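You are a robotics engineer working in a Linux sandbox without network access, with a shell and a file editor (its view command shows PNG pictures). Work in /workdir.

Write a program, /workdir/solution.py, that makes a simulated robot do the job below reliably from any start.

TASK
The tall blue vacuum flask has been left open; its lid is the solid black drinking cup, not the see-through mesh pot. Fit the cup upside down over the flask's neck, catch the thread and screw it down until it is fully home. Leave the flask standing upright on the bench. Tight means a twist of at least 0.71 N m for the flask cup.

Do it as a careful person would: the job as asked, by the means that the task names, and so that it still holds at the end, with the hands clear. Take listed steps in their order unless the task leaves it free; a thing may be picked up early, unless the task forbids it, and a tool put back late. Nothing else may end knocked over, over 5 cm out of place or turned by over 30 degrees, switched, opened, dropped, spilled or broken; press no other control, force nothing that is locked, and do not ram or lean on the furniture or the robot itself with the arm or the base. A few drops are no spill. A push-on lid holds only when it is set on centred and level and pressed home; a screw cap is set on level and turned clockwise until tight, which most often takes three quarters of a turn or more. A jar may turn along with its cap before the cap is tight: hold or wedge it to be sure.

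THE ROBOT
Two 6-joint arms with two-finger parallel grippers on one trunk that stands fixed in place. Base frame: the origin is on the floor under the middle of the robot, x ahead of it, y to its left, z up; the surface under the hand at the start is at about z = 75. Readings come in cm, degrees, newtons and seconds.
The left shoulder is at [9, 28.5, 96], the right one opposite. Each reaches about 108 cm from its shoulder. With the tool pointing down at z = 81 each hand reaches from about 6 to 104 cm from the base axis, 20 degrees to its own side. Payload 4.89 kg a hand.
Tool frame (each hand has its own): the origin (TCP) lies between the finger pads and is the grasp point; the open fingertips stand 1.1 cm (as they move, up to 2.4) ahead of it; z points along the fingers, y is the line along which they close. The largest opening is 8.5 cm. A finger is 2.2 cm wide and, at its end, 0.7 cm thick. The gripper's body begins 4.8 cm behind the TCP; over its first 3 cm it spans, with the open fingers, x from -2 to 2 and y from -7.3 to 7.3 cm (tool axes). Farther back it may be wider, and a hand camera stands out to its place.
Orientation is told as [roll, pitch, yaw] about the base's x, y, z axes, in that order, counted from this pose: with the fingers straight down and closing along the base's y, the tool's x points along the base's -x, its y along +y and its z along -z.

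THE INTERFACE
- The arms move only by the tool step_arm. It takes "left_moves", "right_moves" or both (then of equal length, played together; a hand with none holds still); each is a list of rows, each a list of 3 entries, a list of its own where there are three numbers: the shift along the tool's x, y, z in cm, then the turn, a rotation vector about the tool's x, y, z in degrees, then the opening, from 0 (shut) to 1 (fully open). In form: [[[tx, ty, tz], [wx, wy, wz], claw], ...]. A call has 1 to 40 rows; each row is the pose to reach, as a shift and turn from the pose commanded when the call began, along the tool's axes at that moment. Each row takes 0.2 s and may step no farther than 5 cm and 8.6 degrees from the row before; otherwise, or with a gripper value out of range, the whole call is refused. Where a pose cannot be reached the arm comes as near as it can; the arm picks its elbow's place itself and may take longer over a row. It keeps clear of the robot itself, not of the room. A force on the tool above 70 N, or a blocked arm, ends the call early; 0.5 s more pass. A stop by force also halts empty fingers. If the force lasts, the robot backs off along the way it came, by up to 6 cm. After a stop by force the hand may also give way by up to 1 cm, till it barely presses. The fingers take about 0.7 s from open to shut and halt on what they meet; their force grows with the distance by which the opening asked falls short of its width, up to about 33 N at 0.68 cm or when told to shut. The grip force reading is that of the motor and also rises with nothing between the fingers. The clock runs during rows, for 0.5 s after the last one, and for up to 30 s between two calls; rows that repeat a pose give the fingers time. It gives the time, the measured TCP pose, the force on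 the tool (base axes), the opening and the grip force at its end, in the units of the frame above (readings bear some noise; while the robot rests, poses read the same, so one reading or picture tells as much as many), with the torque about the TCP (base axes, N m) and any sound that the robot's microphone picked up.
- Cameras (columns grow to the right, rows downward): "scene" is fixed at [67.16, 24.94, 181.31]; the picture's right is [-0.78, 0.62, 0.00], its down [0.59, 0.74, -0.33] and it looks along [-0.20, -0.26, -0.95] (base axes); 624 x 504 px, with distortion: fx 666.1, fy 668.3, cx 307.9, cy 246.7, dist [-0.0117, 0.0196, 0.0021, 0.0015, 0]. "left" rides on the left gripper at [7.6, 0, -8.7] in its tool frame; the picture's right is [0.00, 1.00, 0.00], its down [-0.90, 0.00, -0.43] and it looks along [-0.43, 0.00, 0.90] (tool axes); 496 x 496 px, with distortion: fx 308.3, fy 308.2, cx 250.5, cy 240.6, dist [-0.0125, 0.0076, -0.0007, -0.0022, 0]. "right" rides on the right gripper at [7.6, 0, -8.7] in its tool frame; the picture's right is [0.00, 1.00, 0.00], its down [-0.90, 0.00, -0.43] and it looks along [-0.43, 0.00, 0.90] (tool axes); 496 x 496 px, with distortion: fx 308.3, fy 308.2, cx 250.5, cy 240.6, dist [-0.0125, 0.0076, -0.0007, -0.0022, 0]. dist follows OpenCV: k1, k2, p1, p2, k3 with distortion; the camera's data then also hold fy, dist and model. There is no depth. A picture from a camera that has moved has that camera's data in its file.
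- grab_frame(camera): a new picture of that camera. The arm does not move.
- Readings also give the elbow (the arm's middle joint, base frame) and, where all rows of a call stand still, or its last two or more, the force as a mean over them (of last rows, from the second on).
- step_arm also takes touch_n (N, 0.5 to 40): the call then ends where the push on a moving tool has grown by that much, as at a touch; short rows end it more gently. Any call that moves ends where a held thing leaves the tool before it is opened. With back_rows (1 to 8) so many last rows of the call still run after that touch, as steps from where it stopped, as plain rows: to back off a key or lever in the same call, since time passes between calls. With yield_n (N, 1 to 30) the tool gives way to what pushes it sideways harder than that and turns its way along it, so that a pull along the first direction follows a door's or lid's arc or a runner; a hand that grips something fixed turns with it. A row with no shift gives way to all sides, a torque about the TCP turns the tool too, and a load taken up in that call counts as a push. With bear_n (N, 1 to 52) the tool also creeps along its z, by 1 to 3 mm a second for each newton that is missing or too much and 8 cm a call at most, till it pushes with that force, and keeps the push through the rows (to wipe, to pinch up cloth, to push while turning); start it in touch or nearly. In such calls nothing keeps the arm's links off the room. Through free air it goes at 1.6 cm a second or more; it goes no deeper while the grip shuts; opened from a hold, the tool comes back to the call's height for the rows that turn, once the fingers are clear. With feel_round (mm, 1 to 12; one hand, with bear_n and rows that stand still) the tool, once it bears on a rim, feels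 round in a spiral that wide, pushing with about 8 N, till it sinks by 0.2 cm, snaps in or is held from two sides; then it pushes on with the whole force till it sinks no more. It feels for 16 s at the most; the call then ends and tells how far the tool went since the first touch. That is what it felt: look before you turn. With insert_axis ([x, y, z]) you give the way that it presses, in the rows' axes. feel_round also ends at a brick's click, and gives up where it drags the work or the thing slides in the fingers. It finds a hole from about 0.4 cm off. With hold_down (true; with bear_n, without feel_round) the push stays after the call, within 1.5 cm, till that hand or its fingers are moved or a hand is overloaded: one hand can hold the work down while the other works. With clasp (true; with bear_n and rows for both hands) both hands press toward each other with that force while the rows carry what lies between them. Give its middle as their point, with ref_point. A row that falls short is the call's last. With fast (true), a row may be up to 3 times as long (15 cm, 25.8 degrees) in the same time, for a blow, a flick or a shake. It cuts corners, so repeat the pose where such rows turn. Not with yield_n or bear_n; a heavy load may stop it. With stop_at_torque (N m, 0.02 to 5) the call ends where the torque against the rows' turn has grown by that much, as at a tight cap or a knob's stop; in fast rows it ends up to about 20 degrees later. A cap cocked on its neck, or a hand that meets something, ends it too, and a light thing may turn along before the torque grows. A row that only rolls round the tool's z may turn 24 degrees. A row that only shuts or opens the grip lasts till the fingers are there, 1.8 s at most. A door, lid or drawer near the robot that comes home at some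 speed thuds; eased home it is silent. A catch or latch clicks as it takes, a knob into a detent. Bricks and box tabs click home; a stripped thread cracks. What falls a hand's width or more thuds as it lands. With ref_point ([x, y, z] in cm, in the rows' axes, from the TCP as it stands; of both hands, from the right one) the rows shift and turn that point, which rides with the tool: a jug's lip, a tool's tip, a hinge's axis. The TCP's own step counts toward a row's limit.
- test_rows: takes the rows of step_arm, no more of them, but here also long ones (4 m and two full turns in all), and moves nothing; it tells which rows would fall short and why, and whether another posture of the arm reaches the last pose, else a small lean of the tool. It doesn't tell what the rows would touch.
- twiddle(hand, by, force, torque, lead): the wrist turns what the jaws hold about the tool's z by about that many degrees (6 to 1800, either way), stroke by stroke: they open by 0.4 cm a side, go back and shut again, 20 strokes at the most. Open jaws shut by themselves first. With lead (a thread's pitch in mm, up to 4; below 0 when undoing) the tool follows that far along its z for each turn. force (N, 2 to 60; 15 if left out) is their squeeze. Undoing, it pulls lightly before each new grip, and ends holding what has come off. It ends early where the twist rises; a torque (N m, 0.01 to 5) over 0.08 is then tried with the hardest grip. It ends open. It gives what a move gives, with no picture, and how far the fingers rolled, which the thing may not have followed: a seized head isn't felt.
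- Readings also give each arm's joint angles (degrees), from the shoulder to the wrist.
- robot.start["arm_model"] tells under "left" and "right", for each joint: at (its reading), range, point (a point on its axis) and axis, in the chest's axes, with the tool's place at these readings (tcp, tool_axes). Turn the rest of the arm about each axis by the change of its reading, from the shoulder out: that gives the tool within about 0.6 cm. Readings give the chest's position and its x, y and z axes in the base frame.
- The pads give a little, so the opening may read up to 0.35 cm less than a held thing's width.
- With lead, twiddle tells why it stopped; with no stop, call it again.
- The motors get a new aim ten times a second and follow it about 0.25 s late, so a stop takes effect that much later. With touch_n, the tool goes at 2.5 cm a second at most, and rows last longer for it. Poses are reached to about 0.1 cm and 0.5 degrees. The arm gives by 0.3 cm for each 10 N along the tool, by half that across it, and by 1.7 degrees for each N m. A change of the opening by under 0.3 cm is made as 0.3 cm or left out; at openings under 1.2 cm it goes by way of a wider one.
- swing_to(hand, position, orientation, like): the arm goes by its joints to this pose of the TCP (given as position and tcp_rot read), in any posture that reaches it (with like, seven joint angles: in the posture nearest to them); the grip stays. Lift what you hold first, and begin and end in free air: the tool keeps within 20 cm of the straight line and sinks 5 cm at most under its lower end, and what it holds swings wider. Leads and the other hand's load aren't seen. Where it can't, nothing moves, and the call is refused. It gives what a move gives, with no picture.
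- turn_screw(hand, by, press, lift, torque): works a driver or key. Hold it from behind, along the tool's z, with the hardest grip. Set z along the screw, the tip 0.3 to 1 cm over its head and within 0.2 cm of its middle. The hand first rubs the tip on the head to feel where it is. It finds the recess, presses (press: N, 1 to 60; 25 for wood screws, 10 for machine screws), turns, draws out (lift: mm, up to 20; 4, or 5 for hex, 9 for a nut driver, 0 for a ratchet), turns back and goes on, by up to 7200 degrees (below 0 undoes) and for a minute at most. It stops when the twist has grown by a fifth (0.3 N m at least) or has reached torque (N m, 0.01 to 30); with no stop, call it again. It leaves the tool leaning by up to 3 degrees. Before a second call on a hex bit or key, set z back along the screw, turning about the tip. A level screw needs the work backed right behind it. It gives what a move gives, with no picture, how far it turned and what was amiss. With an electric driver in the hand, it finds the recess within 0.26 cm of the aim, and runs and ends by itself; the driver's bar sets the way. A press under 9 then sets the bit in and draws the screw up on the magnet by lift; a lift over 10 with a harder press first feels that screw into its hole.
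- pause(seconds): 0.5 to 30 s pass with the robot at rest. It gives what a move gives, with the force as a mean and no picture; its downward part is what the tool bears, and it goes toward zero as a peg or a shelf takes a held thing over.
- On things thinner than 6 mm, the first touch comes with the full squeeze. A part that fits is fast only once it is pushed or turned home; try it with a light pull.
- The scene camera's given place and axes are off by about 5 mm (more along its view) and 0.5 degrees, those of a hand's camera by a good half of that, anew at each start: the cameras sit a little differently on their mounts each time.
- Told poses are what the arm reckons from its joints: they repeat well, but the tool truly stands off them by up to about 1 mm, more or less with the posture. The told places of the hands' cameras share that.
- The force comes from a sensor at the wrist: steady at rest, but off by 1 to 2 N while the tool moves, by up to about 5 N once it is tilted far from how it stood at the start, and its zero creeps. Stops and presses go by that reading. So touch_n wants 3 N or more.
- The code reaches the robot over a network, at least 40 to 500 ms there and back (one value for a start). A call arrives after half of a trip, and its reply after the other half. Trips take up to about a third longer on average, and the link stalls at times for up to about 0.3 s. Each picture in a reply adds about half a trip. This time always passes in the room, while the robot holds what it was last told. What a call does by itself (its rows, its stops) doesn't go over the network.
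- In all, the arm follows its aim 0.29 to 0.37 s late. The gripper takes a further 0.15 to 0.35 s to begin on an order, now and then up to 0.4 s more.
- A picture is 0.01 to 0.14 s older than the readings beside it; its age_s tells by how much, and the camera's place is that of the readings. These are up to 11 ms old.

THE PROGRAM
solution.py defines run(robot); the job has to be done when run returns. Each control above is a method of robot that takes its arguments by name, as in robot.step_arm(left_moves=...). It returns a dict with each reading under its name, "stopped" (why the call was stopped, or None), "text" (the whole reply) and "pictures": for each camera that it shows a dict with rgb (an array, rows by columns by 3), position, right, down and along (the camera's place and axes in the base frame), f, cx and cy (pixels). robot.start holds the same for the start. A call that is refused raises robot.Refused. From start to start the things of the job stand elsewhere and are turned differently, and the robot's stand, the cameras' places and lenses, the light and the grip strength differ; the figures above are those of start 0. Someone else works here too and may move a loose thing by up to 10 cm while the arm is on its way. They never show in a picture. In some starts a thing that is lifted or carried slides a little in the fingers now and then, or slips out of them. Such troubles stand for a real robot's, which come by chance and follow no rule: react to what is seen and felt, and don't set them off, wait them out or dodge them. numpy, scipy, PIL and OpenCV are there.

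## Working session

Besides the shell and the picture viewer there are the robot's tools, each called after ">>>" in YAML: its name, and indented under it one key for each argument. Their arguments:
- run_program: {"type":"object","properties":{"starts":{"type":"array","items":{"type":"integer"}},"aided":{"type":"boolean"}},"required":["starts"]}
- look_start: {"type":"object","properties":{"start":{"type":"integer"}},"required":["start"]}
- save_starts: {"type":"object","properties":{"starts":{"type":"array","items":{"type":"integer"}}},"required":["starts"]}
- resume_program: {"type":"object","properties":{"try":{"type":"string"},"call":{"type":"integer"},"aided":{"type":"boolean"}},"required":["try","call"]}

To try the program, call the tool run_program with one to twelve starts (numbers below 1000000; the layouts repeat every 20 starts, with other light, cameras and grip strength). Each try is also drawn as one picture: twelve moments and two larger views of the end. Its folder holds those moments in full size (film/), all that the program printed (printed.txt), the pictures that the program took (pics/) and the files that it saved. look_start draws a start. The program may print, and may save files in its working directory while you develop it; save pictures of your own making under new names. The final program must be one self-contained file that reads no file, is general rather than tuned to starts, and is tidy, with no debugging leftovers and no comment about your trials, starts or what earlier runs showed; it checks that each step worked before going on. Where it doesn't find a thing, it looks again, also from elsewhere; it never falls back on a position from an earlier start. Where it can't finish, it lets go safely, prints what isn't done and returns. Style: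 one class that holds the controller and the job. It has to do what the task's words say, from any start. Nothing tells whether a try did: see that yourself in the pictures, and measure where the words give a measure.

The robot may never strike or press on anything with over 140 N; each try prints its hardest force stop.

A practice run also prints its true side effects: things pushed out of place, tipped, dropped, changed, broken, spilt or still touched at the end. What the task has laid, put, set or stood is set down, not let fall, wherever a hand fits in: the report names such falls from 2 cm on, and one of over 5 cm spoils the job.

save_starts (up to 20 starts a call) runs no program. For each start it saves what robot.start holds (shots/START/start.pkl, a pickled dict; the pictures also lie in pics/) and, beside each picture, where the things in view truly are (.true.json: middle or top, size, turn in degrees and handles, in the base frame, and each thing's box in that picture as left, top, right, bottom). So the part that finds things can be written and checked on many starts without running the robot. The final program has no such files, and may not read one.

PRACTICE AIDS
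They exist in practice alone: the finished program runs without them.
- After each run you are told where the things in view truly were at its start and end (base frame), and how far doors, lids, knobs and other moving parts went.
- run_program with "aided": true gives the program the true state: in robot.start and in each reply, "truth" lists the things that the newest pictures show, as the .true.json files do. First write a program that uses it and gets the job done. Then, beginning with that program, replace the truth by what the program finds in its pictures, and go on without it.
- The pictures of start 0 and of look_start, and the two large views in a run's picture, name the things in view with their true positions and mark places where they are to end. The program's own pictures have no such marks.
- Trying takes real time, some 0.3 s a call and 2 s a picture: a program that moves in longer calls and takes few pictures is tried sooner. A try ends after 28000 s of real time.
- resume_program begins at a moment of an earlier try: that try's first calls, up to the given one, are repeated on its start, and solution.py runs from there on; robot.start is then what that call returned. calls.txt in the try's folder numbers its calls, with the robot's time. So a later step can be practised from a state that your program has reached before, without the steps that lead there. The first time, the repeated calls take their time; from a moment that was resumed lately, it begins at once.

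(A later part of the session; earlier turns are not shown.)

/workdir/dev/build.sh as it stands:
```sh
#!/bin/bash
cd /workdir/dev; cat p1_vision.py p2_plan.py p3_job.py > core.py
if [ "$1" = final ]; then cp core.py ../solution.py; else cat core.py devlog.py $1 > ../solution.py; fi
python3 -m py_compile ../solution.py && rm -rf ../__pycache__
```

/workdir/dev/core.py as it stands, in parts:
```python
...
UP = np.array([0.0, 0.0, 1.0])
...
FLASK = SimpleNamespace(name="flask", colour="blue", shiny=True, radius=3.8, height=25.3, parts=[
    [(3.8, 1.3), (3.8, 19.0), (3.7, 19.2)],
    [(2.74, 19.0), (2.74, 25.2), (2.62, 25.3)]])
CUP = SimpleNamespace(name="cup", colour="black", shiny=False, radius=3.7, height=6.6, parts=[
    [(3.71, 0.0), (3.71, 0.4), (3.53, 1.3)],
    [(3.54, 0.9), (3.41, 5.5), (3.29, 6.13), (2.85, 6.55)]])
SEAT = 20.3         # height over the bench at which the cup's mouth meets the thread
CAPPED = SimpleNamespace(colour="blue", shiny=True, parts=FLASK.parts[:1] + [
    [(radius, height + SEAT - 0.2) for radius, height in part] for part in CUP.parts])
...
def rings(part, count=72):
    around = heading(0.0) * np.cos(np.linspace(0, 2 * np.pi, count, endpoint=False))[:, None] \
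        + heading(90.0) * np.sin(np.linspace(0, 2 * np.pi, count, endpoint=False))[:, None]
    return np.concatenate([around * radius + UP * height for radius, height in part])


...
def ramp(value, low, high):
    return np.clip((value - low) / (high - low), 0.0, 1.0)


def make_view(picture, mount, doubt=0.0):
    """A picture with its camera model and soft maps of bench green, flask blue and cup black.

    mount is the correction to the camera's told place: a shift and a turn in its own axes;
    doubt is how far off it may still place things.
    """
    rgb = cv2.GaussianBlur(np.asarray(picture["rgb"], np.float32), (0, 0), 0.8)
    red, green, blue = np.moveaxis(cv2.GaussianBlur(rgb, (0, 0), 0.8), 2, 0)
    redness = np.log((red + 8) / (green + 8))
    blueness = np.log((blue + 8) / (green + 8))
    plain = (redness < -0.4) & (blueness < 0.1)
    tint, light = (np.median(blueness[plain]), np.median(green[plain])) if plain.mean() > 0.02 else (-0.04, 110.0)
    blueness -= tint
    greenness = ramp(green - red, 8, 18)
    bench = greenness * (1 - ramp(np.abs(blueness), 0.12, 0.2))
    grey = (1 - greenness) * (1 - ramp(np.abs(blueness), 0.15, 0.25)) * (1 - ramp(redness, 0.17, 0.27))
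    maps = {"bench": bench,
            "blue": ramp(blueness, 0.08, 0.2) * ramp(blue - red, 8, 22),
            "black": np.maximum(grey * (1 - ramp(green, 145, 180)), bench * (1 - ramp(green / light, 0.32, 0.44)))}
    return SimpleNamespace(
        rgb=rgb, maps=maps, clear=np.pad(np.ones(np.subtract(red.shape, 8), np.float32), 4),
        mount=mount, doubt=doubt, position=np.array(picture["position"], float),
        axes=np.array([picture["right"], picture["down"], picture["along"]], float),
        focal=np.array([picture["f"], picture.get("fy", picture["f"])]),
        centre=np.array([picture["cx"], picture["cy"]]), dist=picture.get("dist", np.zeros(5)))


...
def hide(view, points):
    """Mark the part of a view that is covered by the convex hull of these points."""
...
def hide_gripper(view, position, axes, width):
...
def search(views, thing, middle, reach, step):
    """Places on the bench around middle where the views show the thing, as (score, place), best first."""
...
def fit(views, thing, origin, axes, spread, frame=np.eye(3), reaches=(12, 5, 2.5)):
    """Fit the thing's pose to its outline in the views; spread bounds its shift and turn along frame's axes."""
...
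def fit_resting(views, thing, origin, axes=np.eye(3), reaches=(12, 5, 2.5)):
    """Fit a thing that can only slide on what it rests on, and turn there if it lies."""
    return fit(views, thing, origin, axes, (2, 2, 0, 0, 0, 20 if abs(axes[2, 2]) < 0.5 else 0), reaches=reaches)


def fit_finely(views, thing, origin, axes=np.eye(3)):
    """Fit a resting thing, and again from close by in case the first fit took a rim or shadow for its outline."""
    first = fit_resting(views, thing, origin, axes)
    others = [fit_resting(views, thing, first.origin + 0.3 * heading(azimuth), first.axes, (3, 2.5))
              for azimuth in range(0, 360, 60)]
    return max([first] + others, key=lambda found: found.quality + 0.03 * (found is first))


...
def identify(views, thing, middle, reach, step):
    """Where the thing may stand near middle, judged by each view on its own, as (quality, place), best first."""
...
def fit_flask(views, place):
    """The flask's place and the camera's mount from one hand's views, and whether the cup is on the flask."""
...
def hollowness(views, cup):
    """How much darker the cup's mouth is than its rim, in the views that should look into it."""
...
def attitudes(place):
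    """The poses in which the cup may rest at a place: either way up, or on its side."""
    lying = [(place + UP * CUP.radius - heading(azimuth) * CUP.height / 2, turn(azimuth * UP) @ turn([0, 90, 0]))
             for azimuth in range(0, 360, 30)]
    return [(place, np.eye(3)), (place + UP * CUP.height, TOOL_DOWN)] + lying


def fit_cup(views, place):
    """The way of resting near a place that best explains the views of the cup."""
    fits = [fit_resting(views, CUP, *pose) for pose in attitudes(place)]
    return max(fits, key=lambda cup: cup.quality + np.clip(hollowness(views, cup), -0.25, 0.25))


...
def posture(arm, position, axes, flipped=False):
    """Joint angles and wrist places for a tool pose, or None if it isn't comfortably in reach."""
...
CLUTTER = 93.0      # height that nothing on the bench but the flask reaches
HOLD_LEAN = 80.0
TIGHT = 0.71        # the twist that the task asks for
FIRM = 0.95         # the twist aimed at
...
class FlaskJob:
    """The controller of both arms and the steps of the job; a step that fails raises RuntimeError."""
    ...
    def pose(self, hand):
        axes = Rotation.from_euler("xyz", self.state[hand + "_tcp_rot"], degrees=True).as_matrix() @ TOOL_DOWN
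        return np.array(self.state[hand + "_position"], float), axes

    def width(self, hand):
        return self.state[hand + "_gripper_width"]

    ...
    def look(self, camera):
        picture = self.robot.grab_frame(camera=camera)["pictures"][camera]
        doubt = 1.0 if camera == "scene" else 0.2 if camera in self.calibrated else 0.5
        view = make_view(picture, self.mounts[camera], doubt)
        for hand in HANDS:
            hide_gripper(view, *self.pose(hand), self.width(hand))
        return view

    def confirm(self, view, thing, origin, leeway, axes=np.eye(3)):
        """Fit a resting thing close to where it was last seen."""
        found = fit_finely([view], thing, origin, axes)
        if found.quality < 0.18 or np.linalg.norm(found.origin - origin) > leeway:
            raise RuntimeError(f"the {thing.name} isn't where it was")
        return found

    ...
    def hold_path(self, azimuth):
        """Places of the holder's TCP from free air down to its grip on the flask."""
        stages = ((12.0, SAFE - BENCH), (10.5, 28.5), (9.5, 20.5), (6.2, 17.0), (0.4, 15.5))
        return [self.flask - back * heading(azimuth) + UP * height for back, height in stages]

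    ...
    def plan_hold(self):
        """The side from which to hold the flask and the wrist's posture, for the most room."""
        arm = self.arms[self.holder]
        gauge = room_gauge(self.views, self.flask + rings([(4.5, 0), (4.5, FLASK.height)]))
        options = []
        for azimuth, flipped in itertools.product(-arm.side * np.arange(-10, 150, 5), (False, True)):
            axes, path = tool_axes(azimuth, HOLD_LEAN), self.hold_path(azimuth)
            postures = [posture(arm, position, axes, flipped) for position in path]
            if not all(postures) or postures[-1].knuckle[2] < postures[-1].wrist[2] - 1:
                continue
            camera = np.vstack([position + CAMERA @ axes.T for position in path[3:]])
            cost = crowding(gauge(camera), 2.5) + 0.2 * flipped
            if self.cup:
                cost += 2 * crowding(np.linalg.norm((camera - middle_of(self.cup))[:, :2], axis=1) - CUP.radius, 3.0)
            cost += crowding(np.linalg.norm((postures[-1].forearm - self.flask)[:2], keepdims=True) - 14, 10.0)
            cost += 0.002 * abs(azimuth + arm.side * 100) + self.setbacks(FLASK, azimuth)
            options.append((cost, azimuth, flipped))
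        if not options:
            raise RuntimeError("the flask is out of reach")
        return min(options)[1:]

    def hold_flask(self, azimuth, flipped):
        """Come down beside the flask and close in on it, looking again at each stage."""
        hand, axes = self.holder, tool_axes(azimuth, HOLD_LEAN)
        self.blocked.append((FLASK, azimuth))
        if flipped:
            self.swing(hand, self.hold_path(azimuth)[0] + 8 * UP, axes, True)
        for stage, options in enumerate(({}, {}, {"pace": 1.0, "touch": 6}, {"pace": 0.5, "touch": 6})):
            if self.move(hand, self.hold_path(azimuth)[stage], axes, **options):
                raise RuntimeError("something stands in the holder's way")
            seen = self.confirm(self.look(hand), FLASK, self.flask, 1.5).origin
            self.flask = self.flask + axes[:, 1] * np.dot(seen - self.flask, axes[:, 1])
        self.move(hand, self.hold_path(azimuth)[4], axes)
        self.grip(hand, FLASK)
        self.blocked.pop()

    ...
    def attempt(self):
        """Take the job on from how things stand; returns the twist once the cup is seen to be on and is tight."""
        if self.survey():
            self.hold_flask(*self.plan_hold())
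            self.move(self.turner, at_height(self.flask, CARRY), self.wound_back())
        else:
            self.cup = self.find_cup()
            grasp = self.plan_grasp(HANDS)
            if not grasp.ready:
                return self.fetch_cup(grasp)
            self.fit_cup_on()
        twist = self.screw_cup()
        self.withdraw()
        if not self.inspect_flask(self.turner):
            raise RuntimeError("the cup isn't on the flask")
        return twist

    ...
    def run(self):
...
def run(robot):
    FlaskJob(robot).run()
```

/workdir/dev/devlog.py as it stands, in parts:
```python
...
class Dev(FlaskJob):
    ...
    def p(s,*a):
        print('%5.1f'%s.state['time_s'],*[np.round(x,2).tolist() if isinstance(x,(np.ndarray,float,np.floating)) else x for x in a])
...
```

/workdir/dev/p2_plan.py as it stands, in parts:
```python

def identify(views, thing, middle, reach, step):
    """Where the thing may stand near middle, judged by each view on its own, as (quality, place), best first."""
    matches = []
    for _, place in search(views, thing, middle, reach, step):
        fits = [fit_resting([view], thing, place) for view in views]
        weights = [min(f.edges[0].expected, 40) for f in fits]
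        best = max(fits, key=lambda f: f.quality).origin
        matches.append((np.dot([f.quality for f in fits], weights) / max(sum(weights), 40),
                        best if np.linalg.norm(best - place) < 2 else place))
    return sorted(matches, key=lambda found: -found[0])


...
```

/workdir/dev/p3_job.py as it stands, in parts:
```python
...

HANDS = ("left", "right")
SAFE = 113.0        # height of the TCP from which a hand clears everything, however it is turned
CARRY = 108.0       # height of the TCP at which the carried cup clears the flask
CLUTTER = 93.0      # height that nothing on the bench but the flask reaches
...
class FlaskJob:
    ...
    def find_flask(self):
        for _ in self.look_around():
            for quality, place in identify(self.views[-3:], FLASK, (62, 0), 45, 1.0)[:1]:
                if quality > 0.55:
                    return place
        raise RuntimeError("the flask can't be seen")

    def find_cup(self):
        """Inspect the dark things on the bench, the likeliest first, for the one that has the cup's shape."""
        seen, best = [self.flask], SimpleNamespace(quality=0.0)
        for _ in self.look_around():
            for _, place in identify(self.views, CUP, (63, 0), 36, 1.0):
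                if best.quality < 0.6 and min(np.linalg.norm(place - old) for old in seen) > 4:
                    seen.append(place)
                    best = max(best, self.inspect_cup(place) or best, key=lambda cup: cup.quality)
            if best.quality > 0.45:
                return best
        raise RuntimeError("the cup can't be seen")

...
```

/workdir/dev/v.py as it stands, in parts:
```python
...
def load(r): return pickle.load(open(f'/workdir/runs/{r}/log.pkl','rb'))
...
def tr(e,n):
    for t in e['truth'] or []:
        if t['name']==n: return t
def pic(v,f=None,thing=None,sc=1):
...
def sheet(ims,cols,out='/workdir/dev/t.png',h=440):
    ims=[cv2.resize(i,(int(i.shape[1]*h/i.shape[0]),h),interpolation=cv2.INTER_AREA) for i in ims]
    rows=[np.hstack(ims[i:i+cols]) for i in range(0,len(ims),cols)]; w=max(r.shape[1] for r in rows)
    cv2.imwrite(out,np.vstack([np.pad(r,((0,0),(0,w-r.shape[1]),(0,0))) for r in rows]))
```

```bash
cd /workdir/dev; cp core.py core_prev.py; python3 - <<'E'
s=open('p1_vision.py').read()
a=s.index("    red, green, blue = np.moveaxis"); b=s.index("    return SimpleNamespace(\n        rgb=rgb")
s=s[:a]+'''    red, green, blue = np.moveaxis(cv2.GaussianBlur(rgb, (0, 0), 0.8), 2, 0) + 8
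    plain = (red < 0.67 * green) & (blue < 1.1 * green)
    warmth, light = (np.median((green / blue)[plain]), np.median(green[plain])) if plain.mean() > 0.02 else (1, 118)
    red, blue = red / (warmth / 1.04) ** 0.8, blue * warmth
    redness, blueness = np.log(red / green), np.log(blue / green)
    greenness = ramp((green - red) / light, 0.07, 0.16)
    bench = greenness * (1 - ramp(np.abs(blueness), 0.12, 0.2))
    grey = (1 - greenness) * (1 - ramp(np.abs(blueness), 0.15, 0.25)) * (1 - ramp(redness, 0.17, 0.27))
    maps = {"bench": bench,
            "blue": ramp(blueness, 0.08, 0.2) * ramp((blue - red) / light, 0.1, 0.23),
            "black": np.maximum(grey * (1 - ramp(green / light, 1.4, 1.75)),
                                bench * (1 - ramp(green / light, 0.37, 0.48)))}
'''+s[b:]
s=s.replace('''    mount is the correction to the camera's told place: a shift and a turn in its own axes;
    doubt is how far off it may still place things.
''','''    The bench serves as the reference for light and colour cast. mount is the correction to the camera's
    told place, a shift and a turn in its own axes; doubt is how far off it may still place things.
''')
s=s.replace('CAPPED = SimpleNamespace(colour="blue"','CAPPED = SimpleNamespace(name="flask", colour="blue"')
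open('p1_vision.py','w').write(s)
s=open('p2_plan.py').read()
s=s.replace('''    """The way of resting near a place that best explains the views of the cup."""
    fits = [fit_resting(views, CUP, *pose) for pose in attitudes(place)]
    return max(fits, key=lambda cup: cup.quality + np.clip(hollowness(views, cup), -0.25, 0.25))
''','''    """The way of resting near a place that best explains the views of the cup, by its outline and its hollow."""
    fits = [fit_resting(views, CUP, *pose) for pose in attitudes(place)]
    for cup in fits:
        cup.quality += np.clip(hollowness(views, cup), -0.25, 0.25)
    return max(fits, key=lambda cup: cup.quality)
''')
open('p2_plan.py','w').write(s)
s=open('p3_job.py').read()
s=s.replace('''HOLD_LEAN = 80.0
''','''LOFT = 8.0          # extra height for a swing by the joints, which may sag on its way
HOLD_LEAN = 80.0
''')
s=s.replace("postures = [posture(arm, position, axes, flipped) for position in path]","postures = [posture(arm, position, axes, flipped) for position in [path[0] + UP * LOFT * flipped] + path]")
s=s.replace("self.hold_path(azimuth)[0] + 8 * UP","self.hold_path(azimuth)[0] + UP * LOFT")
s=s.replace("def hold_flask(self, azimuth, flipped):","def hold_flask(self, azimuth, flipped, shape=FLASK):")
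s=s.replace('''"""Come down beside the flask and close in on it, looking again at each stage."""''','''"""Come down beside the flask and close in on it, looking again at each stage where its blue shows."""''')
s=s.replace('''            seen = self.confirm(self.look(hand), FLASK, self.flask, 1.5).origin
            self.flask = self.flask + axes[:, 1] * np.dot(seen - self.flask, axes[:, 1])
''','''            if stage > 0 or shape is FLASK:
                seen = self.confirm(self.look(hand), shape, self.flask, 1.5).origin
                self.flask = self.flask + axes[:, 1] * np.dot(seen - self.flask, axes[:, 1])
''')
s=s.replace("self.hold_flask(*self.plan_hold())","self.hold_flask(*self.plan_hold(), CAPPED)")
open('p3_job.py','w').write(s)
E
./build.sh odd.py
cat > reg.py <<'E'
import core,core_prev,pickle,glob,os,itertools,numpy as np,collections
from multiprocessing import Pool
from v import tr,load
def one(run):
    L=load(run); out=[]
    t=None
    for e in L:
        t=tr(e,'vacuum flask')
        if t: break
    for k,M in enumerate((core_prev,core)):
        def ev(e,m=None):
            v=M.make_view(e['pic'],e['mount'] if m is None else m,.2)
            for h in M.HANDS: M.hide_gripper(v,*e['pose'][h],e['width'][h])
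            return v
        G=[(tag,list(g)) for (n,tag),g in itertools.groupby(L,key=lambda e:(e['n'],e['tag']))]
        r=M.identify([ev(e) for e in L[:3]],M.FLASK,(62,0),45,1.); out.append((k,'find',r[0][0],r[1][0] if len(r)>1 else 0))
        done=collections.Counter()
        for tag,g in G:
            if done[tag]>=(2 if tag=='inspect_flask' else 1): continue
            if tag=='inspect_flask' and len(g)>=3 and t:
                f=M.fit_flask([ev(e) for e in g[:3]],g[0]['flask']); 
                if f.quality>.3: out.append((k,tag,f.quality,np.linalg.norm((f.origin-t['centre'])[:2]))); done[tag]+=1
            if tag in('hold_flask',) and len(g)>=3:
                done[tag]+=1
                for i,e in enumerate(g[:4][::-1]):
                    f=M.fit_finely([ev(e)],M.FLASK,e['flask']); out.append((k,tag+str(3-i),f.quality,np.linalg.norm(f.origin-e['flask'])))
            if tag=='pick_cup' and len(g)>=3:
                done[tag]+=1
                for i,e in enumerate(g[:3]):
                    f=M.fit_finely([ev(e)],M.CUP,*e['cup']); out.append((k,tag+str(i),f.quality,np.linalg.norm(f.origin-e['cup'][0])))
    return [(run,)+o for o in out]
if __name__=='__main__':
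    runs=[r for r in sorted(os.path.basename(os.path.dirname(p)) for p in glob.glob('/workdir/runs/*/log.pkl')) if r[:3] in('016','017','018','021','022')]
    with Pool(2) as p: O=sum(p.map(one,runs,1),[])
    for tag in sorted({o[2] for o in O}):
        for k in (0,1):
            d=np.array([o[3:] for o in O if o[1]==k and o[2]==tag]); print(tag.ljust(14),k,len(d),'q mean %.2f min %.2f | e mean %.2f max %.2f'%(d[:,0].mean(),d[:,0].min(),d[:,1].mean(),d[:,1].max()))
E
time OMP_NUM_THREADS=1 python3 reg.py
```

```text
find           0 30 q mean 0.83 min 0.65 | e mean 0.37 max 0.52
find           1 30 q mean 0.83 min 0.55 | e mean 0.38 max 0.53
hold_flask0    0 4 q mean 0.56 min 0.43 | e mean 0.32 max 0.63
hold_flask0    1 4 q mean 0.49 min 0.40 | e mean 0.19 max 0.37
hold_flask1    0 30 q mean 0.94 min 0.67 | e mean 0.15 max 0.59
hold_flask1    1 30 q mean 0.93 min 0.70 | e mean 0.15 max 0.59
hold_flask2    0 30 q mean 0.96 min 0.73 | e mean 0.12 max 0.68
hold_flask2    1 30 q mean 0.96 min 0.73 | e mean 0.12 max 0.68
hold_flask3    0 30 q mean 0.96 min 0.77 | e mean 0.10 max 0.56
hold_flask3    1 30 q mean 0.97 min 0.80 | e mean 0.10 max 0.56
inspect_flask  0 36 q mean 0.89 min 0.75 | e mean 0.06 max 0.14
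inspect_flask  1 36 q mean 0.90 min 0.73 | e mean 0.06 max 0.14
pick_cup0      0 30 q mean 0.74 min 0.58 | e mean 0.10 max 0.26
pick_cup0      1 30 q mean 0.75 min 0.63 | e mean 0.09 max 0.24
pick_cup1      0 30 q mean 0.66 min 0.53 | e mean 0.06 max 0.17
pick_cup1      1 30 q mean 0.65 min 0.52 | e mean 0.06 max 0.15
pick_cup2      0 30 q mean 0.79 min 0.52 | e mean 0.12 max 0.28
pick_cup2      1 30 q mean 0.80 min 0.44 | e mean 0.12 max 0.31
real	1m38.728s
user	3m10.186s
sys	0m1.855s
```

```bash
cd /workdir/dev; cat > reg2.py <<'E'
import core,core_prev,pickle,glob,os,numpy as np
from multiprocessing import Pool
from v import tr,load
def one(run):
    L=load(run)[:3]; out=[run]
    for k,M in enumerate((core_prev,core)):
        def ev(e):
            v=M.make_view(e['pic'],e['mount'],.2)
            for h in M.HANDS: M.hide_gripper(v,*e['pose'][h],e['width'][h])
            return v
        V=[ev(e) for e in L]
        r=M.identify(V,M.FLASK,(62,0),45,1.)
        out.append([(round(float(q),2),p[:2].round().tolist()) for q,p in r[:2]])
    out.append([(round(float(f.quality),2),f.edges[0].expected) for f in [M.fit_resting([v],M.FLASK,r[0][1]) for v in V]])
    out.append([round(float(s),2) for s,p in M.search(V,M.FLASK,(62,0),45,1.)])
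    return out
if __name__=='__main__':
    runs=[r for r in sorted(os.path.basename(os.path.dirname(p)) for p in glob.glob('/workdir/runs/*/log.pkl')) if r[:3] in('016','017','018','021','022')]
    with Pool(2) as p: O=p.map(one,runs,1)
    for o in O:
        if o[2][0][0]<.78 or o[2][1][0]>.48: print(*o)
E
time OMP_NUM_THREADS=1 python3 reg2.py
```

```text
016_start106 [(0.87, [54.0, 16.0]), (0.5, [101.0, -18.0])] [(0.89, [54.0, 16.0]), (0.5, [101.0, -18.0])] [(0.83, 69), (0.95, 61), (0.88, 58)] [0.86, 0.39, 0.33, 0.3]
016_start111 [(0.9, [50.0, 10.0]), (0.51, [101.0, -18.0])] [(0.9, [50.0, 10.0]), (0.51, [101.0, -18.0])] [(1.0, 40), (0.91, 57), (0.85, 52)] [0.56, 0.4, 0.35, 0.32]
016_start115 [(0.9, [56.0, 19.0]), (0.51, [102.0, -13.0])] [(0.9, [56.0, 19.0]), (0.53, [102.0, -13.0])] [(0.99, 72), (0.95, 62), (0.78, 49)] [0.82, 0.41, 0.33, 0.33]
016_start118 [(0.84, [57.0, 15.0]), (0.49, [102.0, -20.0])] [(0.85, [57.0, 15.0]), (0.51, [102.0, -20.0])] [(0.94, 71), (0.96, 46), (0.67, 49)] [0.79, 0.38, 0.35, 0.28]
017_start42 [(0.83, [57.0, 13.0]), (0.51, [106.0, -20.0])] [(0.83, [57.0, 13.0]), (0.51, [106.0, -20.0])] [(0.84, 68), (0.84, 44), (0.81, 52)] [0.74, 0.38, 0.36, 0.32]
017_start50 [(0.69, [60.0, 14.0]), (0.45, [106.0, -21.0])] [(0.69, [60.0, 14.0]), (0.45, [106.0, -21.0])] [(0.83, 90), (0.7, 31), (0.53, 51)] [0.59, 0.37, 0.36, 0.34]
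018_start52 [(0.76, [48.0, 7.0]), (0.52, [102.0, -25.0])] [(0.74, [48.0, 7.0]), (0.52, [102.0, -25.0])] [(0.96, 70), (0.94, 47), (0.49, 49)] [0.49, 0.4, 0.31, 0.3]
018_start54 [(0.74, [62.0, -1.0]), (0.3, [46.0, 19.0])] [(0.75, [62.0, -1.0]), (0.32, [46.0, 19.0])] [(0.98, 50), (0.69, 74), (0.58, 50)] [0.66, 0.43, 0.37, 0.31]
018_start56 [(0.86, [55.0, 5.0]), (0.43, [98.0, -8.0])] [(0.84, [55.0, 5.0]), (0.5, [101.0, -18.0])] [(0.83, 71), (0.76, 76), (0.94, 53)] [0.78, 0.42, 0.39, 0.36]
021_start65 [(0.65, [57.0, 12.0]), (0.49, [107.0, -21.0])] [(0.55, [57.0, 12.0]), (0.49, [107.0, -21.0])] [(0.79, 72), (0.53, 25), (0.6, 55)] [0.62, 0.51, 0.4, 0.34]
021_start67 [(0.83, [77.0, 19.0]), (0.28, [47.0, 25.0])] [(0.75, [76.0, 18.0]), (0.27, [47.0, 25.0])] [(0.67, 75), (0.0, 0), (0.8, 51)] [0.78, 0.47, 0.37, 0.36]
022_start62 [(0.67, [57.0, 13.0]), (0.33, [106.0, 38.0])] [(0.68, [57.0, 13.0]), (0.33, [106.0, 38.0])] [(0.76, 75), (0.71, 82), (0.65, 60)] [0.55, 0.31, 0.28, 0.26]
022_start66 [(0.69, [54.0, 16.0]), (0.5, [101.0, -18.0])] [(0.82, [54.0, 16.0]), (0.5, [101.0, -18.0])] [(0.89, 83), (0.93, 55), (0.63, 59)] [0.67, 0.34, 0.32, 0.25]
real	0m24.354s
user	0m44.342s
sys	0m1.803s
```

```bash
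cd /workdir/dev; ls ../shots | tr '\n' ' '; cat > reg3.py <<'E'
import core as M,pickle,glob,os,numpy as np
from multiprocessing import Pool
from v import tr,load
def one(run):
    if run.startswith('/'):
        s=pickle.load(open(run,'rb')); 
        class R: start=s
        j=M.FlaskJob(R); V=[]
        for c in ('left','right','scene'):
            v=M.make_view(s['pictures'][c],np.zeros(6),.2)
            for h in M.HANDS: M.hide_gripper(v,*j.pose(h),j.width(h))
            V.append(v)
    else:
        def ev(e):
            v=M.make_view(e['pic'],e['mount'],.2)
            for h in M.HANDS: M.hide_gripper(v,*e['pose'][h],e['width'][h])
            return v
        V=[ev(e) for e in load(run)[:3]]
    r=M.identify(V,M.FLASK,(60,0),35,1.)
    return run[-18:],[(round(float(q),2),p[:2].round().tolist()) for q,p in r[:2]]
if __name__=='__main__':
    runs=[r for r in sorted(os.path.basename(os.path.dirname(p)) for p in glob.glob('/workdir/runs/*/log.pkl')) if r[:3] in('016','017','018','021','022')]+sorted(glob.glob('/workdir/shots/*/start.pkl'))
    with Pool(2) as p: O=p.map(one,runs,1)
    print(len(O),sorted(o[1][0][0] for o in O)[:12],sorted(o[1][1] for o in O if len(o[1])>1)[-8:])
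E
time OMP_NUM_THREADS=1 python3 reg3.py
```

```text
0 1 10 11 12 13 14 15 16 17 18 19 2 3 4 5 6 7 8 9 50 [0.55, 0.68, 0.69, 0.72, 0.74, 0.75, 0.75, 0.76, 0.77, 0.78, 0.8, 0.8] [(0.32, [93.0, -9.0]), (0.32, [95.0, -13.0]), (0.33, [36.0, 24.0]), (0.33, [93.0, -14.0]), (0.33, [95.0, -6.0]), (0.35, [95.0, -18.0]), (0.37, [97.0, -11.0]), (0.4, [95.0, -18.0])]
real	0m14.708s
user	0m26.711s
sys	0m1.175s
```

```bash
cd /workdir/dev; python3 - <<'E'
s=open('p3_job.py').read()
s=s.replace('''HANDS = ("left", "right")
''','''HANDS = ("left", "right")
AREA = ((60, 0), 35)    # middle and half width of the square that the hands reach
''')
s=s.replace("identify(self.views[-3:], FLASK, (62, 0), 45, 1.0)[:1]:\n                if quality > 0.55:","identify(self.views[-3:], FLASK, *AREA)[:1]:\n                if quality > 0.48:")
s=s.replace("identify(self.views, CUP, (63, 0), 36, 1.0)","identify(self.views, CUP, *AREA)")
open('p3_job.py','w').write(s)
s=open('p2_plan.py').read()
s=s.replace("def identify(views, thing, middle, reach, step):","def identify(views, thing, middle, reach):").replace("for _, place in search(views, thing, middle, reach, step):","for _, place in search(views, thing, middle, reach, 1.0):")
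open('p2_plan.py','w').write(s)
E
sed -i "s/^MODE=.*/MODE=('cock',)/" odd.py; ./build.sh odd.py
```

```text
(no output)
```

>>> run_program:
  starts: [66,61,68,69]
  aided: true

```text
start 66: the program ran to its end; ended at 249 s after 102 calls; force stops 0; side effects: none; picture: runs/023_start66/film.png
truly, at the start (base frame, cm): vacuum flask middle [54.4, 15.5, 87.6], turned 174.0 degrees; packing carton right flap middle [57.3, -16.4, 86.3], turned to 5.0 degrees (shut -90.0, open 60.0); packing carton back flap middle [47.5, -30.6, 86.8], turned to 4.0 degrees (shut -90.0, open 60.0); marker pen middle [58.0, 29.0, 75.9], turned 110.0 degrees; white tub lid middle [70.0, 5.0, 82.9], turned 90.0 degrees; ink pad middle [40.0, 25.0, 75.8], turned -90.0 degrees; rubber stamp middle [36.0, 37.0, 78.9], turned -100.0 degrees; pen pot middle [38.0, 9.0, 79.9], turned 90.0 degrees; flask cup middle [50.0, -7.0, 78.3], turned 90.0 degrees; packing carton front flap middle [68.7, -29.4, 86.7], turned to 6.0 degrees (shut -90.0, open 60.0)
truly, at the end (base frame, cm): vacuum flask middle [54.3, 15.5, 87.6], turned 170.0 degrees; packing carton back flap middle [47.5, -30.6, 86.8], turned to 4.0 degrees (shut -90.0, open 60.0); flask cup middle [54.3, 15.5, 98.2], turned -113.0 degrees; packing carton left flap middle [58.7, -43.8, 86.3], turned to 7.0 degrees (shut -90.0, open 60.0); rubber stamp middle [36.0, 37.0, 78.9], turned -100.0 degrees; packing carton right flap middle [57.3, -16.4, 86.3], turned to 5.0 degrees (shut -90.0, open 60.0); packing carton front flap middle [68.7, -29.4, 86.7], turned to 6.0 degrees (shut -90.0, open 60.0); job card middle [40.0, 51.0, 75.0], turned -94.0 degrees
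truly, parts that move: packing carton right flap turns from -90 (shut) to 60 (open) degrees: 5 at the start, 5 to 5 on the way, 5 at the end; packing carton back flap turns from -90 (shut) to 60 (open) degrees: 4 at the start, 4 to 4 on the way, 4 at the end; packing carton front flap turns from -90 (shut) to 60 (open) degrees: 6 at the start, 6 to 6 on the way, 6 at the end; packing carton left flap turns from -90 (shut) to 60 (open) degrees: 7 at the start, 7 to 7 on the way, 7 at the end
 22.2 inspect_flask right [0.05, -0.06] False 0.8 0.46
 40.3 inspect_flask left [0.09, -0.01] False 0.92 0.45
 68.6 inspect_cup [50.16, -7.14, 75.0] [49.96, -7.05, 78.3] [0.0, 0.0, 1.0] q 0.87 true [50.0, -7.0, 78.3] 90.0 0
 68.6 plan_grasp right 50 0.0 0.01 True False
 68.6 plan_hold -100.0 False
 95.1 hold_flask [0.07, -0.0] 7.31 0.57/0.09 0.93/0.07 0.99/0.05 0.97/0.04
 95.1 plan_grasp right 50 0.0 0.01 True False
116.2 pick_cup 7.31 7.37 0.84/0.10 0.73/0.03 0.78/0.13
120.4 take_cup mouth[ 0.03 -0.    3.76] true[-0.02  0.07  3.83] tilt 0
128.4 aim_cup [-0.2, 0.19] mouth[0.09 0.   3.59] true[-0.03 -0.02  3.83] tilt 0
128.4 COCK 13.8
135.9 STOP seat_cup stopped in row 5 (right hand): it sank and bears again, or is held from two sides; the commanded pose is now t
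145.2 aim_cup [-0.13, 0.15] mouth[0.04 0.   3.56] true[-0.06 -0.03  3.84] tilt 1
154.5 STOP seat_cup stopped in row 5 (right hand): it sank and bears again, or is held from two sides; the commanded pose is now t
157.0 seat_cup 20.55 touc>25.92[-0.02 -0.09] feel>24.09[ 0.39 -0.06] bear>24.04[0.02 0.01] touc>25.58[-0.01 -0.01] feel>20.56[ 0.23 -0.1 ] bear>20.55[ 0.   -0.01]
207.0 screw_cup 1.06 19.88 199:0.08 137:-0.41 2:0.45 4:0.60 4:0.77 3:0.76 3:0.86 2:1.04
249.0 inspect_flask right [0.08, -0.04] True 0.42 0.74
Done: the cup is screwed home on the flask with 1.06 N m.
249.0 end

start 61: the program ran to its end; ended at 384 s after 165 calls; force stops 0; side effects: none; picture: runs/023_start61/film.png
truly, at the start (base frame, cm): vacuum flask middle [65.1, 18.0, 87.6], turned -90.0 degrees; packing carton back flap middle [57.5, -25.6, 86.8], turned to 4.0 degrees (shut -90.0, open 60.0); packing carton right flap middle [67.3, -11.4, 86.3], turned to 5.0 degrees (shut -90.0, open 60.0); pen pot middle [48.0, 14.0, 79.9], turned 90.0 degrees; ink pad middle [50.0, 30.0, 75.8], turned -90.0 degrees; rubber stamp middle [46.0, 42.0, 78.9], turned -100.0 degrees; packing carton front flap middle [78.7, -24.4, 86.7], turned to 6.0 degrees (shut -90.0, open 60.0); packing carton left flap middle [68.7, -38.8, 86.3], turned to 7.0 degrees (shut -90.0, open 60.0); flask cup middle [60.0, -2.0, 78.3], turned 90.0 degrees
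truly, at the end (base frame, cm): vacuum flask middle [65.1, 18.1, 87.6], turned -103.0 degrees; packing carton back flap middle [57.5, -25.6, 86.8], turned to 4.0 degrees (shut -90.0, open 60.0); flask cup middle [65.1, 18.1, 98.2], turned -110.0 degrees; rubber stamp middle [46.0, 42.0, 78.9], turned -100.0 degrees; packing carton left flap middle [68.7, -38.8, 86.3], turned to 7.0 degrees (shut -90.0, open 60.0)
truly, parts that move: packing carton back flap turns from -90 (shut) to 60 (open) degrees: 4 at the start, 4 to 4 on the way, 4 at the end; packing carton right flap turns from -90 (shut) to 60 (open) degrees: 5 at the start, 5 to 5 on the way, 5 at the end; packing carton front flap turns from -90 (shut) to 60 (open) degrees: 6 at the start, 6 to 6 on the way, 6 at the end; packing carton left flap turns from -90 (shut) to 60 (open) degrees: 7 at the start, 7 to 7 on the way, 7 at the end
 21.4 inspect_flask right [-0.02, 0.01] False 0.86 0.48
 39.0 inspect_flask left [-0.02, -0.01] False 0.94 0.43
 67.1 inspect_cup [60.06, -2.05, 75.0] [59.98, -2.0, 78.3] [0.0, 0.0, 1.0] q 0.86 true [60.0, -2.0, 78.3] 90.0 0
 67.1 plan_grasp right 50 0.0 0.01 True False
 67.1 plan_hold -100.0 False
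 91.5 hold_flask [-0.06, -0.0] 7.33 0.48/0.17 0.95/0.19 0.98/0.15 0.99/0.12
 91.5 plan_grasp right 50 0.0 0.01 True False
112.9 pick_cup 7.33 7.36 0.65/0.15 0.62/0.00 0.73/0.17
117.7 take_cup mouth[-0.12  0.    3.77] true[-0.11 -0.05  3.88] tilt 0
Setback: the cup slipped from the right hand.
162.3 inspect_flask right [-0.03, -0.02] False 0.82 0.47
180.1 inspect_flask left [-0.03, -0.03] False 0.96 0.39
209.2 inspect_cup [59.66, -1.37, 75.0] [60.04, -2.01, 78.3] [0.0, 0.0, 1.0] q 0.85 true [60.0, -2.0, 78.3] 112.0 0
209.2 plan_grasp right 50 0.0 0.01 True False
209.2 plan_hold -100.0 False
234.1 hold_flask [-0.09, -0.02] 7.33 0.51/0.16 0.97/0.17 0.98/0.13 0.98/0.11
234.1 plan_grasp right 50 0.0 0.01 True False
255.5 pick_cup 7.33 7.36 0.73/0.16 0.68/0.08 0.73/0.10
259.7 take_cup mouth[-0.02 -0.    3.78] true[-0.09  0.01  3.87] tilt 0
267.7 aim_cup [-0.04, -0.02] mouth[-0.01  0.    3.58] true[-0.03  0.08  3.92] tilt 0
267.7 COCK 8.38
281.6 aim_cup [-0.04, -0.04] mouth[0.04 0.   3.54] true[-0.02  0.03  3.85] tilt 0
288.6 seat_cup 20.65 touc>23.69[0.07 0.  ] bear>23.61[-0.01  0.04] touc>20.66[-0.02  0.09] bear>20.65[-0.01  0.01]
341.8 screw_cup 0.98 19.86 200:0.07 138:-0.44 2:0.43 4:0.62 4:0.77 3:0.79 3:0.73 3:0.59 3:0.74 3:0.97
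384.3 inspect_flask right [-0.13, -0.07] True 0.5 0.79
Done: the cup is screwed home on the flask with 0.98 N m.
384.3 end

start 68: the program ran to its end; ended at 232 s after 100 calls; force stops 0; side effects: none; picture: runs/023_start68/film.png
truly, at the start (base frame, cm): vacuum flask middle [58.6, 20.2, 87.6], turned 99.0 degrees; packing carton right flap middle [62.3, -11.4, 86.3], turned to 5.0 degrees (shut -90.0, open 60.0); packing carton back flap middle [52.5, -25.6, 86.8], turned to 4.0 degrees (shut -90.0, open 60.0); flask cup middle [55.0, -2.0, 78.3], turned 90.0 degrees; pen pot middle [43.0, 14.0, 79.9], turned 90.0 degrees; rubber stamp middle [41.0, 42.0, 78.9], turned -100.0 degrees; ink pad middle [45.0, 30.0, 75.8], turned -90.0 degrees
truly, at the end (base frame, cm): vacuum flask middle [58.4, 20.1, 87.6], turned 95.0 degrees; packing carton back flap middle [52.5, -25.6, 86.8], turned to 4.0 degrees (shut -90.0, open 60.0); flask cup middle [58.4, 20.1, 98.2], turned -107.0 degrees; packing carton left flap middle [63.7, -38.8, 86.3], turned to 7.0 degrees (shut -90.0, open 60.0); rubber stamp middle [41.0, 42.0, 78.9], turned -100.0 degrees; job card middle [45.0, 56.0, 75.0], turned -94.0 degrees
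truly, parts that move: packing carton right flap turns from -90 (shut) to 60 (open) degrees: 5 at the start, 5 to 5 on the way, 5 at the end; packing carton back flap turns from -90 (shut) to 60 (open) degrees: 4 at the start, 4 to 4 on the way, 4 at the end; packing carton left flap turns from -90 (shut) to 60 (open) degrees: 7 at the start, 7 to 7 on the way, 7 at the end; packing carton front flap turns from -90 (shut) to 60 (open) degrees: 6 at the start, 6 to 6 on the way, 6 at the end
 20.0 inspect_flask right [-0.0, -0.03] False 0.95 0.44
 36.8 inspect_flask left [-0.02, 0.0] False 0.94 0.38
 63.6 inspect_cup [55.91, -2.6, 75.0] [54.95, -2.08, 78.3] [0.0, 0.0, 1.0] q 0.84 true [55.0, -2.0, 78.3] 90.0 0
 63.6 plan_grasp right 50 0.0 0.01 True False
 63.6 plan_hold -100.0 False
 87.5 hold_flask [-0.02, 0.0] 7.28 0.50/0.10 0.91/0.07 0.96/0.05 0.98/0.06
 87.5 plan_grasp right 50 0.0 0.01 True False
107.8 pick_cup 7.28 7.36 0.69/0.04 0.66/0.11 0.78/0.10
111.8 take_cup mouth[-0.02 -0.    3.8 ] true[-0.06 -0.03  3.83] tilt 0
119.7 aim_cup [-0.08, -0.01] mouth[ 0.01 -0.    3.56] true[-0.04 -0.02  3.87] tilt 0
119.7 COCK 12.08
131.0 STOP seat_cup stopped in row 5 (right hand): it sank and bears again, or is held from two sides; the commanded pose is now t
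139.7 aim_cup [-0.05, -0.03] mouth[ 0.01 -0.    3.42] true[0.02 0.07 3.83] tilt 3
146.3 seat_cup 20.74 touc>24.20[ 0.05 -0.02] feel>23.43[0.21 0.1 ] bear>23.23[0.09 0.02] touc>20.75[0.   0.06] bear>20.74[-0.03  0.  ]
192.1 screw_cup 1.03 19.93 199:0.07 138:-0.46 3:0.41 4:0.65 4:0.86 3:0.94 3:1.02
232.4 inspect_flask right [-0.04, 0.03] True 0.45 0.82
Done: the cup is screwed home on the flask with 1.03 N m.
232.4 end

start 69: the program ran to its end; ended at 234 s after 99 calls; force stops 0; side effects: none; picture: runs/023_start69/film.png
truly, at the start (base frame, cm): vacuum flask middle [54.4, 4.8, 87.6], turned -76.0 degrees; packing carton back flap middle [52.5, -30.6, 86.8], turned to 4.0 degrees (shut -90.0, open 60.0); packing carton right flap middle [62.3, -16.4, 86.3], turned to 5.0 degrees (shut -90.0, open 60.0); packing carton left flap middle [63.7, -43.8, 86.3], turned to 7.0 degrees (shut -90.0, open 60.0); packing carton front flap middle [73.7, -29.4, 86.7], turned to 6.0 degrees (shut -90.0, open 60.0); pen pot middle [43.0, 9.0, 79.9], turned 90.0 degrees; flask cup middle [55.0, -7.0, 78.3], turned 90.0 degrees; packing carton middle [63.0, -30.0, 78.1], turned 93.0 degrees; ink pad middle [45.0, 25.0, 75.8], turned -90.0 degrees; marker pen middle [63.0, 29.0, 75.9], turned 110.0 degrees; rubber stamp middle [41.0, 37.0, 78.9], turned -100.0 degrees
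truly, at the end (base frame, cm): vacuum flask middle [54.3, 4.7, 87.6], turned -79.0 degrees; packing carton back flap middle [52.5, -30.6, 86.8], turned to 4.0 degrees (shut -90.0, open 60.0); packing carton left flap middle [63.7, -43.8, 86.3], turned to 7.0 degrees (shut -90.0, open 60.0); rubber stamp middle [41.0, 37.0, 78.9], turned -100.0 degrees; flask cup middle [54.3, 4.7, 98.2], turned -117.0 degrees; packing carton right flap middle [62.3, -16.4, 86.3], turned to 5.0 degrees (shut -90.0, open 60.0); ink pad middle [45.0, 25.0, 75.8], turned -90.0 degrees
truly, parts that move: packing carton back flap turns from -90 (shut) to 60 (open) degrees: 4 at the start, 4 to 4 on the way, 4 at the end; packing carton right flap turns from -90 (shut) to 60 (open) degrees: 5 at the start, 5 to 5 on the way, 5 at the end; packing carton left flap turns from -90 (shut) to 60 (open) degrees: 7 at the start, 7 to 7 on the way, 7 at the end; packing carton front flap turns from -90 (shut) to 60 (open) degrees: 6 at the start, 6 to 6 on the way, 6 at the end
 20.9 inspect_flask right [-0.03, -0.08] False 0.94 0.44
 38.9 inspect_flask left [-0.05, -0.16] False 0.96 0.3
 67.3 inspect_cup [54.92, -7.22, 75.0] [54.84, -7.11, 78.3] [0.0, 0.0, 1.0] q 0.87 true [55.0, -7.0, 78.3] 90.0 0
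 67.3 plan_grasp right 50 0.0 0.01 True False
 67.3 plan_hold -100.0 False
 92.6 hold_flask [0.07, -0.18] 7.2 0.48/0.25 0.95/0.16 0.97/0.19 1.00/0.30
 92.6 plan_grasp right 50 0.0 0.01 True False
113.6 pick_cup 7.2 7.36 0.73/0.06 0.61/0.06 0.73/0.14
117.8 take_cup mouth[-0.01 -0.    3.86] true[-0.13 -0.04  3.85] tilt 0
125.4 aim_cup [-0.11, -0.07] mouth[-0.08 -0.    3.65] true[-0.11  0.03  3.87] tilt 0
125.4 COCK 9.37
139.4 aim_cup [-0.14, -0.07] mouth[-0.08 -0.    3.65] true[-0.01  0.02  3.8 ] tilt 1
146.4 seat_cup 20.48 touc>23.48[0.09 0.08] bear>23.25[0.03 0.04] touc>20.48[0.03 0.06] bear>20.48[0.01 0.01]
193.5 screw_cup 1.06 19.86 200:0.09 137:-0.41 2:0.47 4:0.58 3:0.86 3:0.64 2:1.07
234.4 inspect_flask right [-0.01, -0.09] True 0.4 0.72
Done: the cup is screwed home on the flask with 1.06 N m.
234.4 end
```

```bash
cd /workdir/dev; cat > reg4.py <<'E'
import core,core_prev,glob,os,numpy as np,cv2
from v import tr,load,pic,sheet,maps
ims=[]
for run in sorted(os.path.basename(os.path.dirname(p)) for p in glob.glob('/workdir/runs/*/log.pkl')):
    if run[:3] not in('017','018','019','020','021','022','023'): continue
    for e in [e for e in load(run) if e['tag']=='aim_cup'][:1]:
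        t=tr(e,'vacuum flask'); 
        if not t: continue
        o=[]
        for M in (core_prev,core):
            v=M.make_view(e['pic'],e['mount'],.2)
            for h in M.HANDS: M.hide_gripper(v,*e['pose'][h],e['width'][h])
            p,a=e['pose'][e['cam']]; M.hide(v,p+a@[0,0,3.8]+M.rings([(3.9,0),(3.9,6.6)]))
            f=M.fit([v],M.FLASK,e['flask'],np.eye(3),(.3,.3,0,0,0,0)); o+=[(f.origin-t['centre'])[:2].round(2),round(f.quality,2)]
        print(run,(e['flask']-t['centre'])[:2].round(2),*o)
        if run in('023_start66','023_start69'): ims+=[pic(v,f,M.FLASK,2),cv2.resize(maps(v),None,fx=2,fy=2)]
sheet(ims,2,h=650)
E
python3 reg4.py
```

```text
017_start40 [0.05 0.07] [0.   0.04] 1.0 [0.   0.04] 1.0
017_start42 [-0.03 -0.01] [-0.04 -0.01] 0.6 [-0.03 -0.01] 0.66
017_start45 [ 0.02 -0.03] [ 0.04 -0.06] 0.98 [ 0.04 -0.06] 0.98
017_start50 [ 0.05 -0.07] [-0.01 -0.04] 0.91 [-0.01 -0.04] 0.91
018_start41 [0.01 0.01] [-0.01 -0.08] 0.98 [-0.01 -0.08] 0.98
018_start44 [0.04 0.04] [-0.01 -0.  ] 1.0 [-0.01 -0.01] 1.0
018_start47 [-0.06  0.05] [0.   0.02] 1.0 [0.   0.02] 1.0
018_start52 [ 0.01 -0.04] [ 0.01 -0.02] 0.49 [ 0.01 -0.02] 0.53
018_start54 [-0.04  0.02] [-0.07  0.08] 0.97 [-0.07  0.08] 0.97
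018_start56 [ 0.   -0.01] [-0.07 -0.04] 1.0 [-0.07 -0.04] 1.0
019_start44 [0.04 0.01] [-0.01  0.03] 0.96 [-0.01  0.03] 0.95
019_start54 [-0.11  0.14] [-0.1   0.05] 1.0 [-0.1   0.05] 1.0
021_start60 [-0.    0.06] [ 0.04 -0.07] 0.89 [ 0.04 -0.07] 0.89
021_start65 [ 0.01 -0.02] [-0.01 -0.02] 0.87 [-0.01 -0.02] 0.87
021_start67 [-0.03 -0.03] [ 0.02 -0.  ] 1.0 [ 0.03 -0.  ] 0.98
021_start74 [ 0.06 -0.02] [ 0.01 -0.01] 0.98 [ 0.   -0.01] 0.98
022_start61 [-0.01  0.06] [-0.02  0.02] 1.0 [-0.02  0.02] 1.0
022_start62 [0.04 0.03] [-0.02  0.06] 0.53 [-0.03  0.07] 0.62
022_start63 [-0.04  0.04] [-0. -0.] 1.0 [-0.  0.] 1.0
023_start61 [-0.09 -0.02] [-0.04 -0.02] 1.0 [-0.04 -0.02] 1.0
023_start66 [ 0.07 -0.  ] [-0.18  0.21] 0.34 [-0.2   0.19] 0.39
023_start68 [-0.02  0.  ] [-0.08 -0.01] 1.0 [-0.08 -0.01] 1.0
023_start69 [ 0.07 -0.18] [-0.11 -0.07] 1.0 [-0.11 -0.07] 1.0
```

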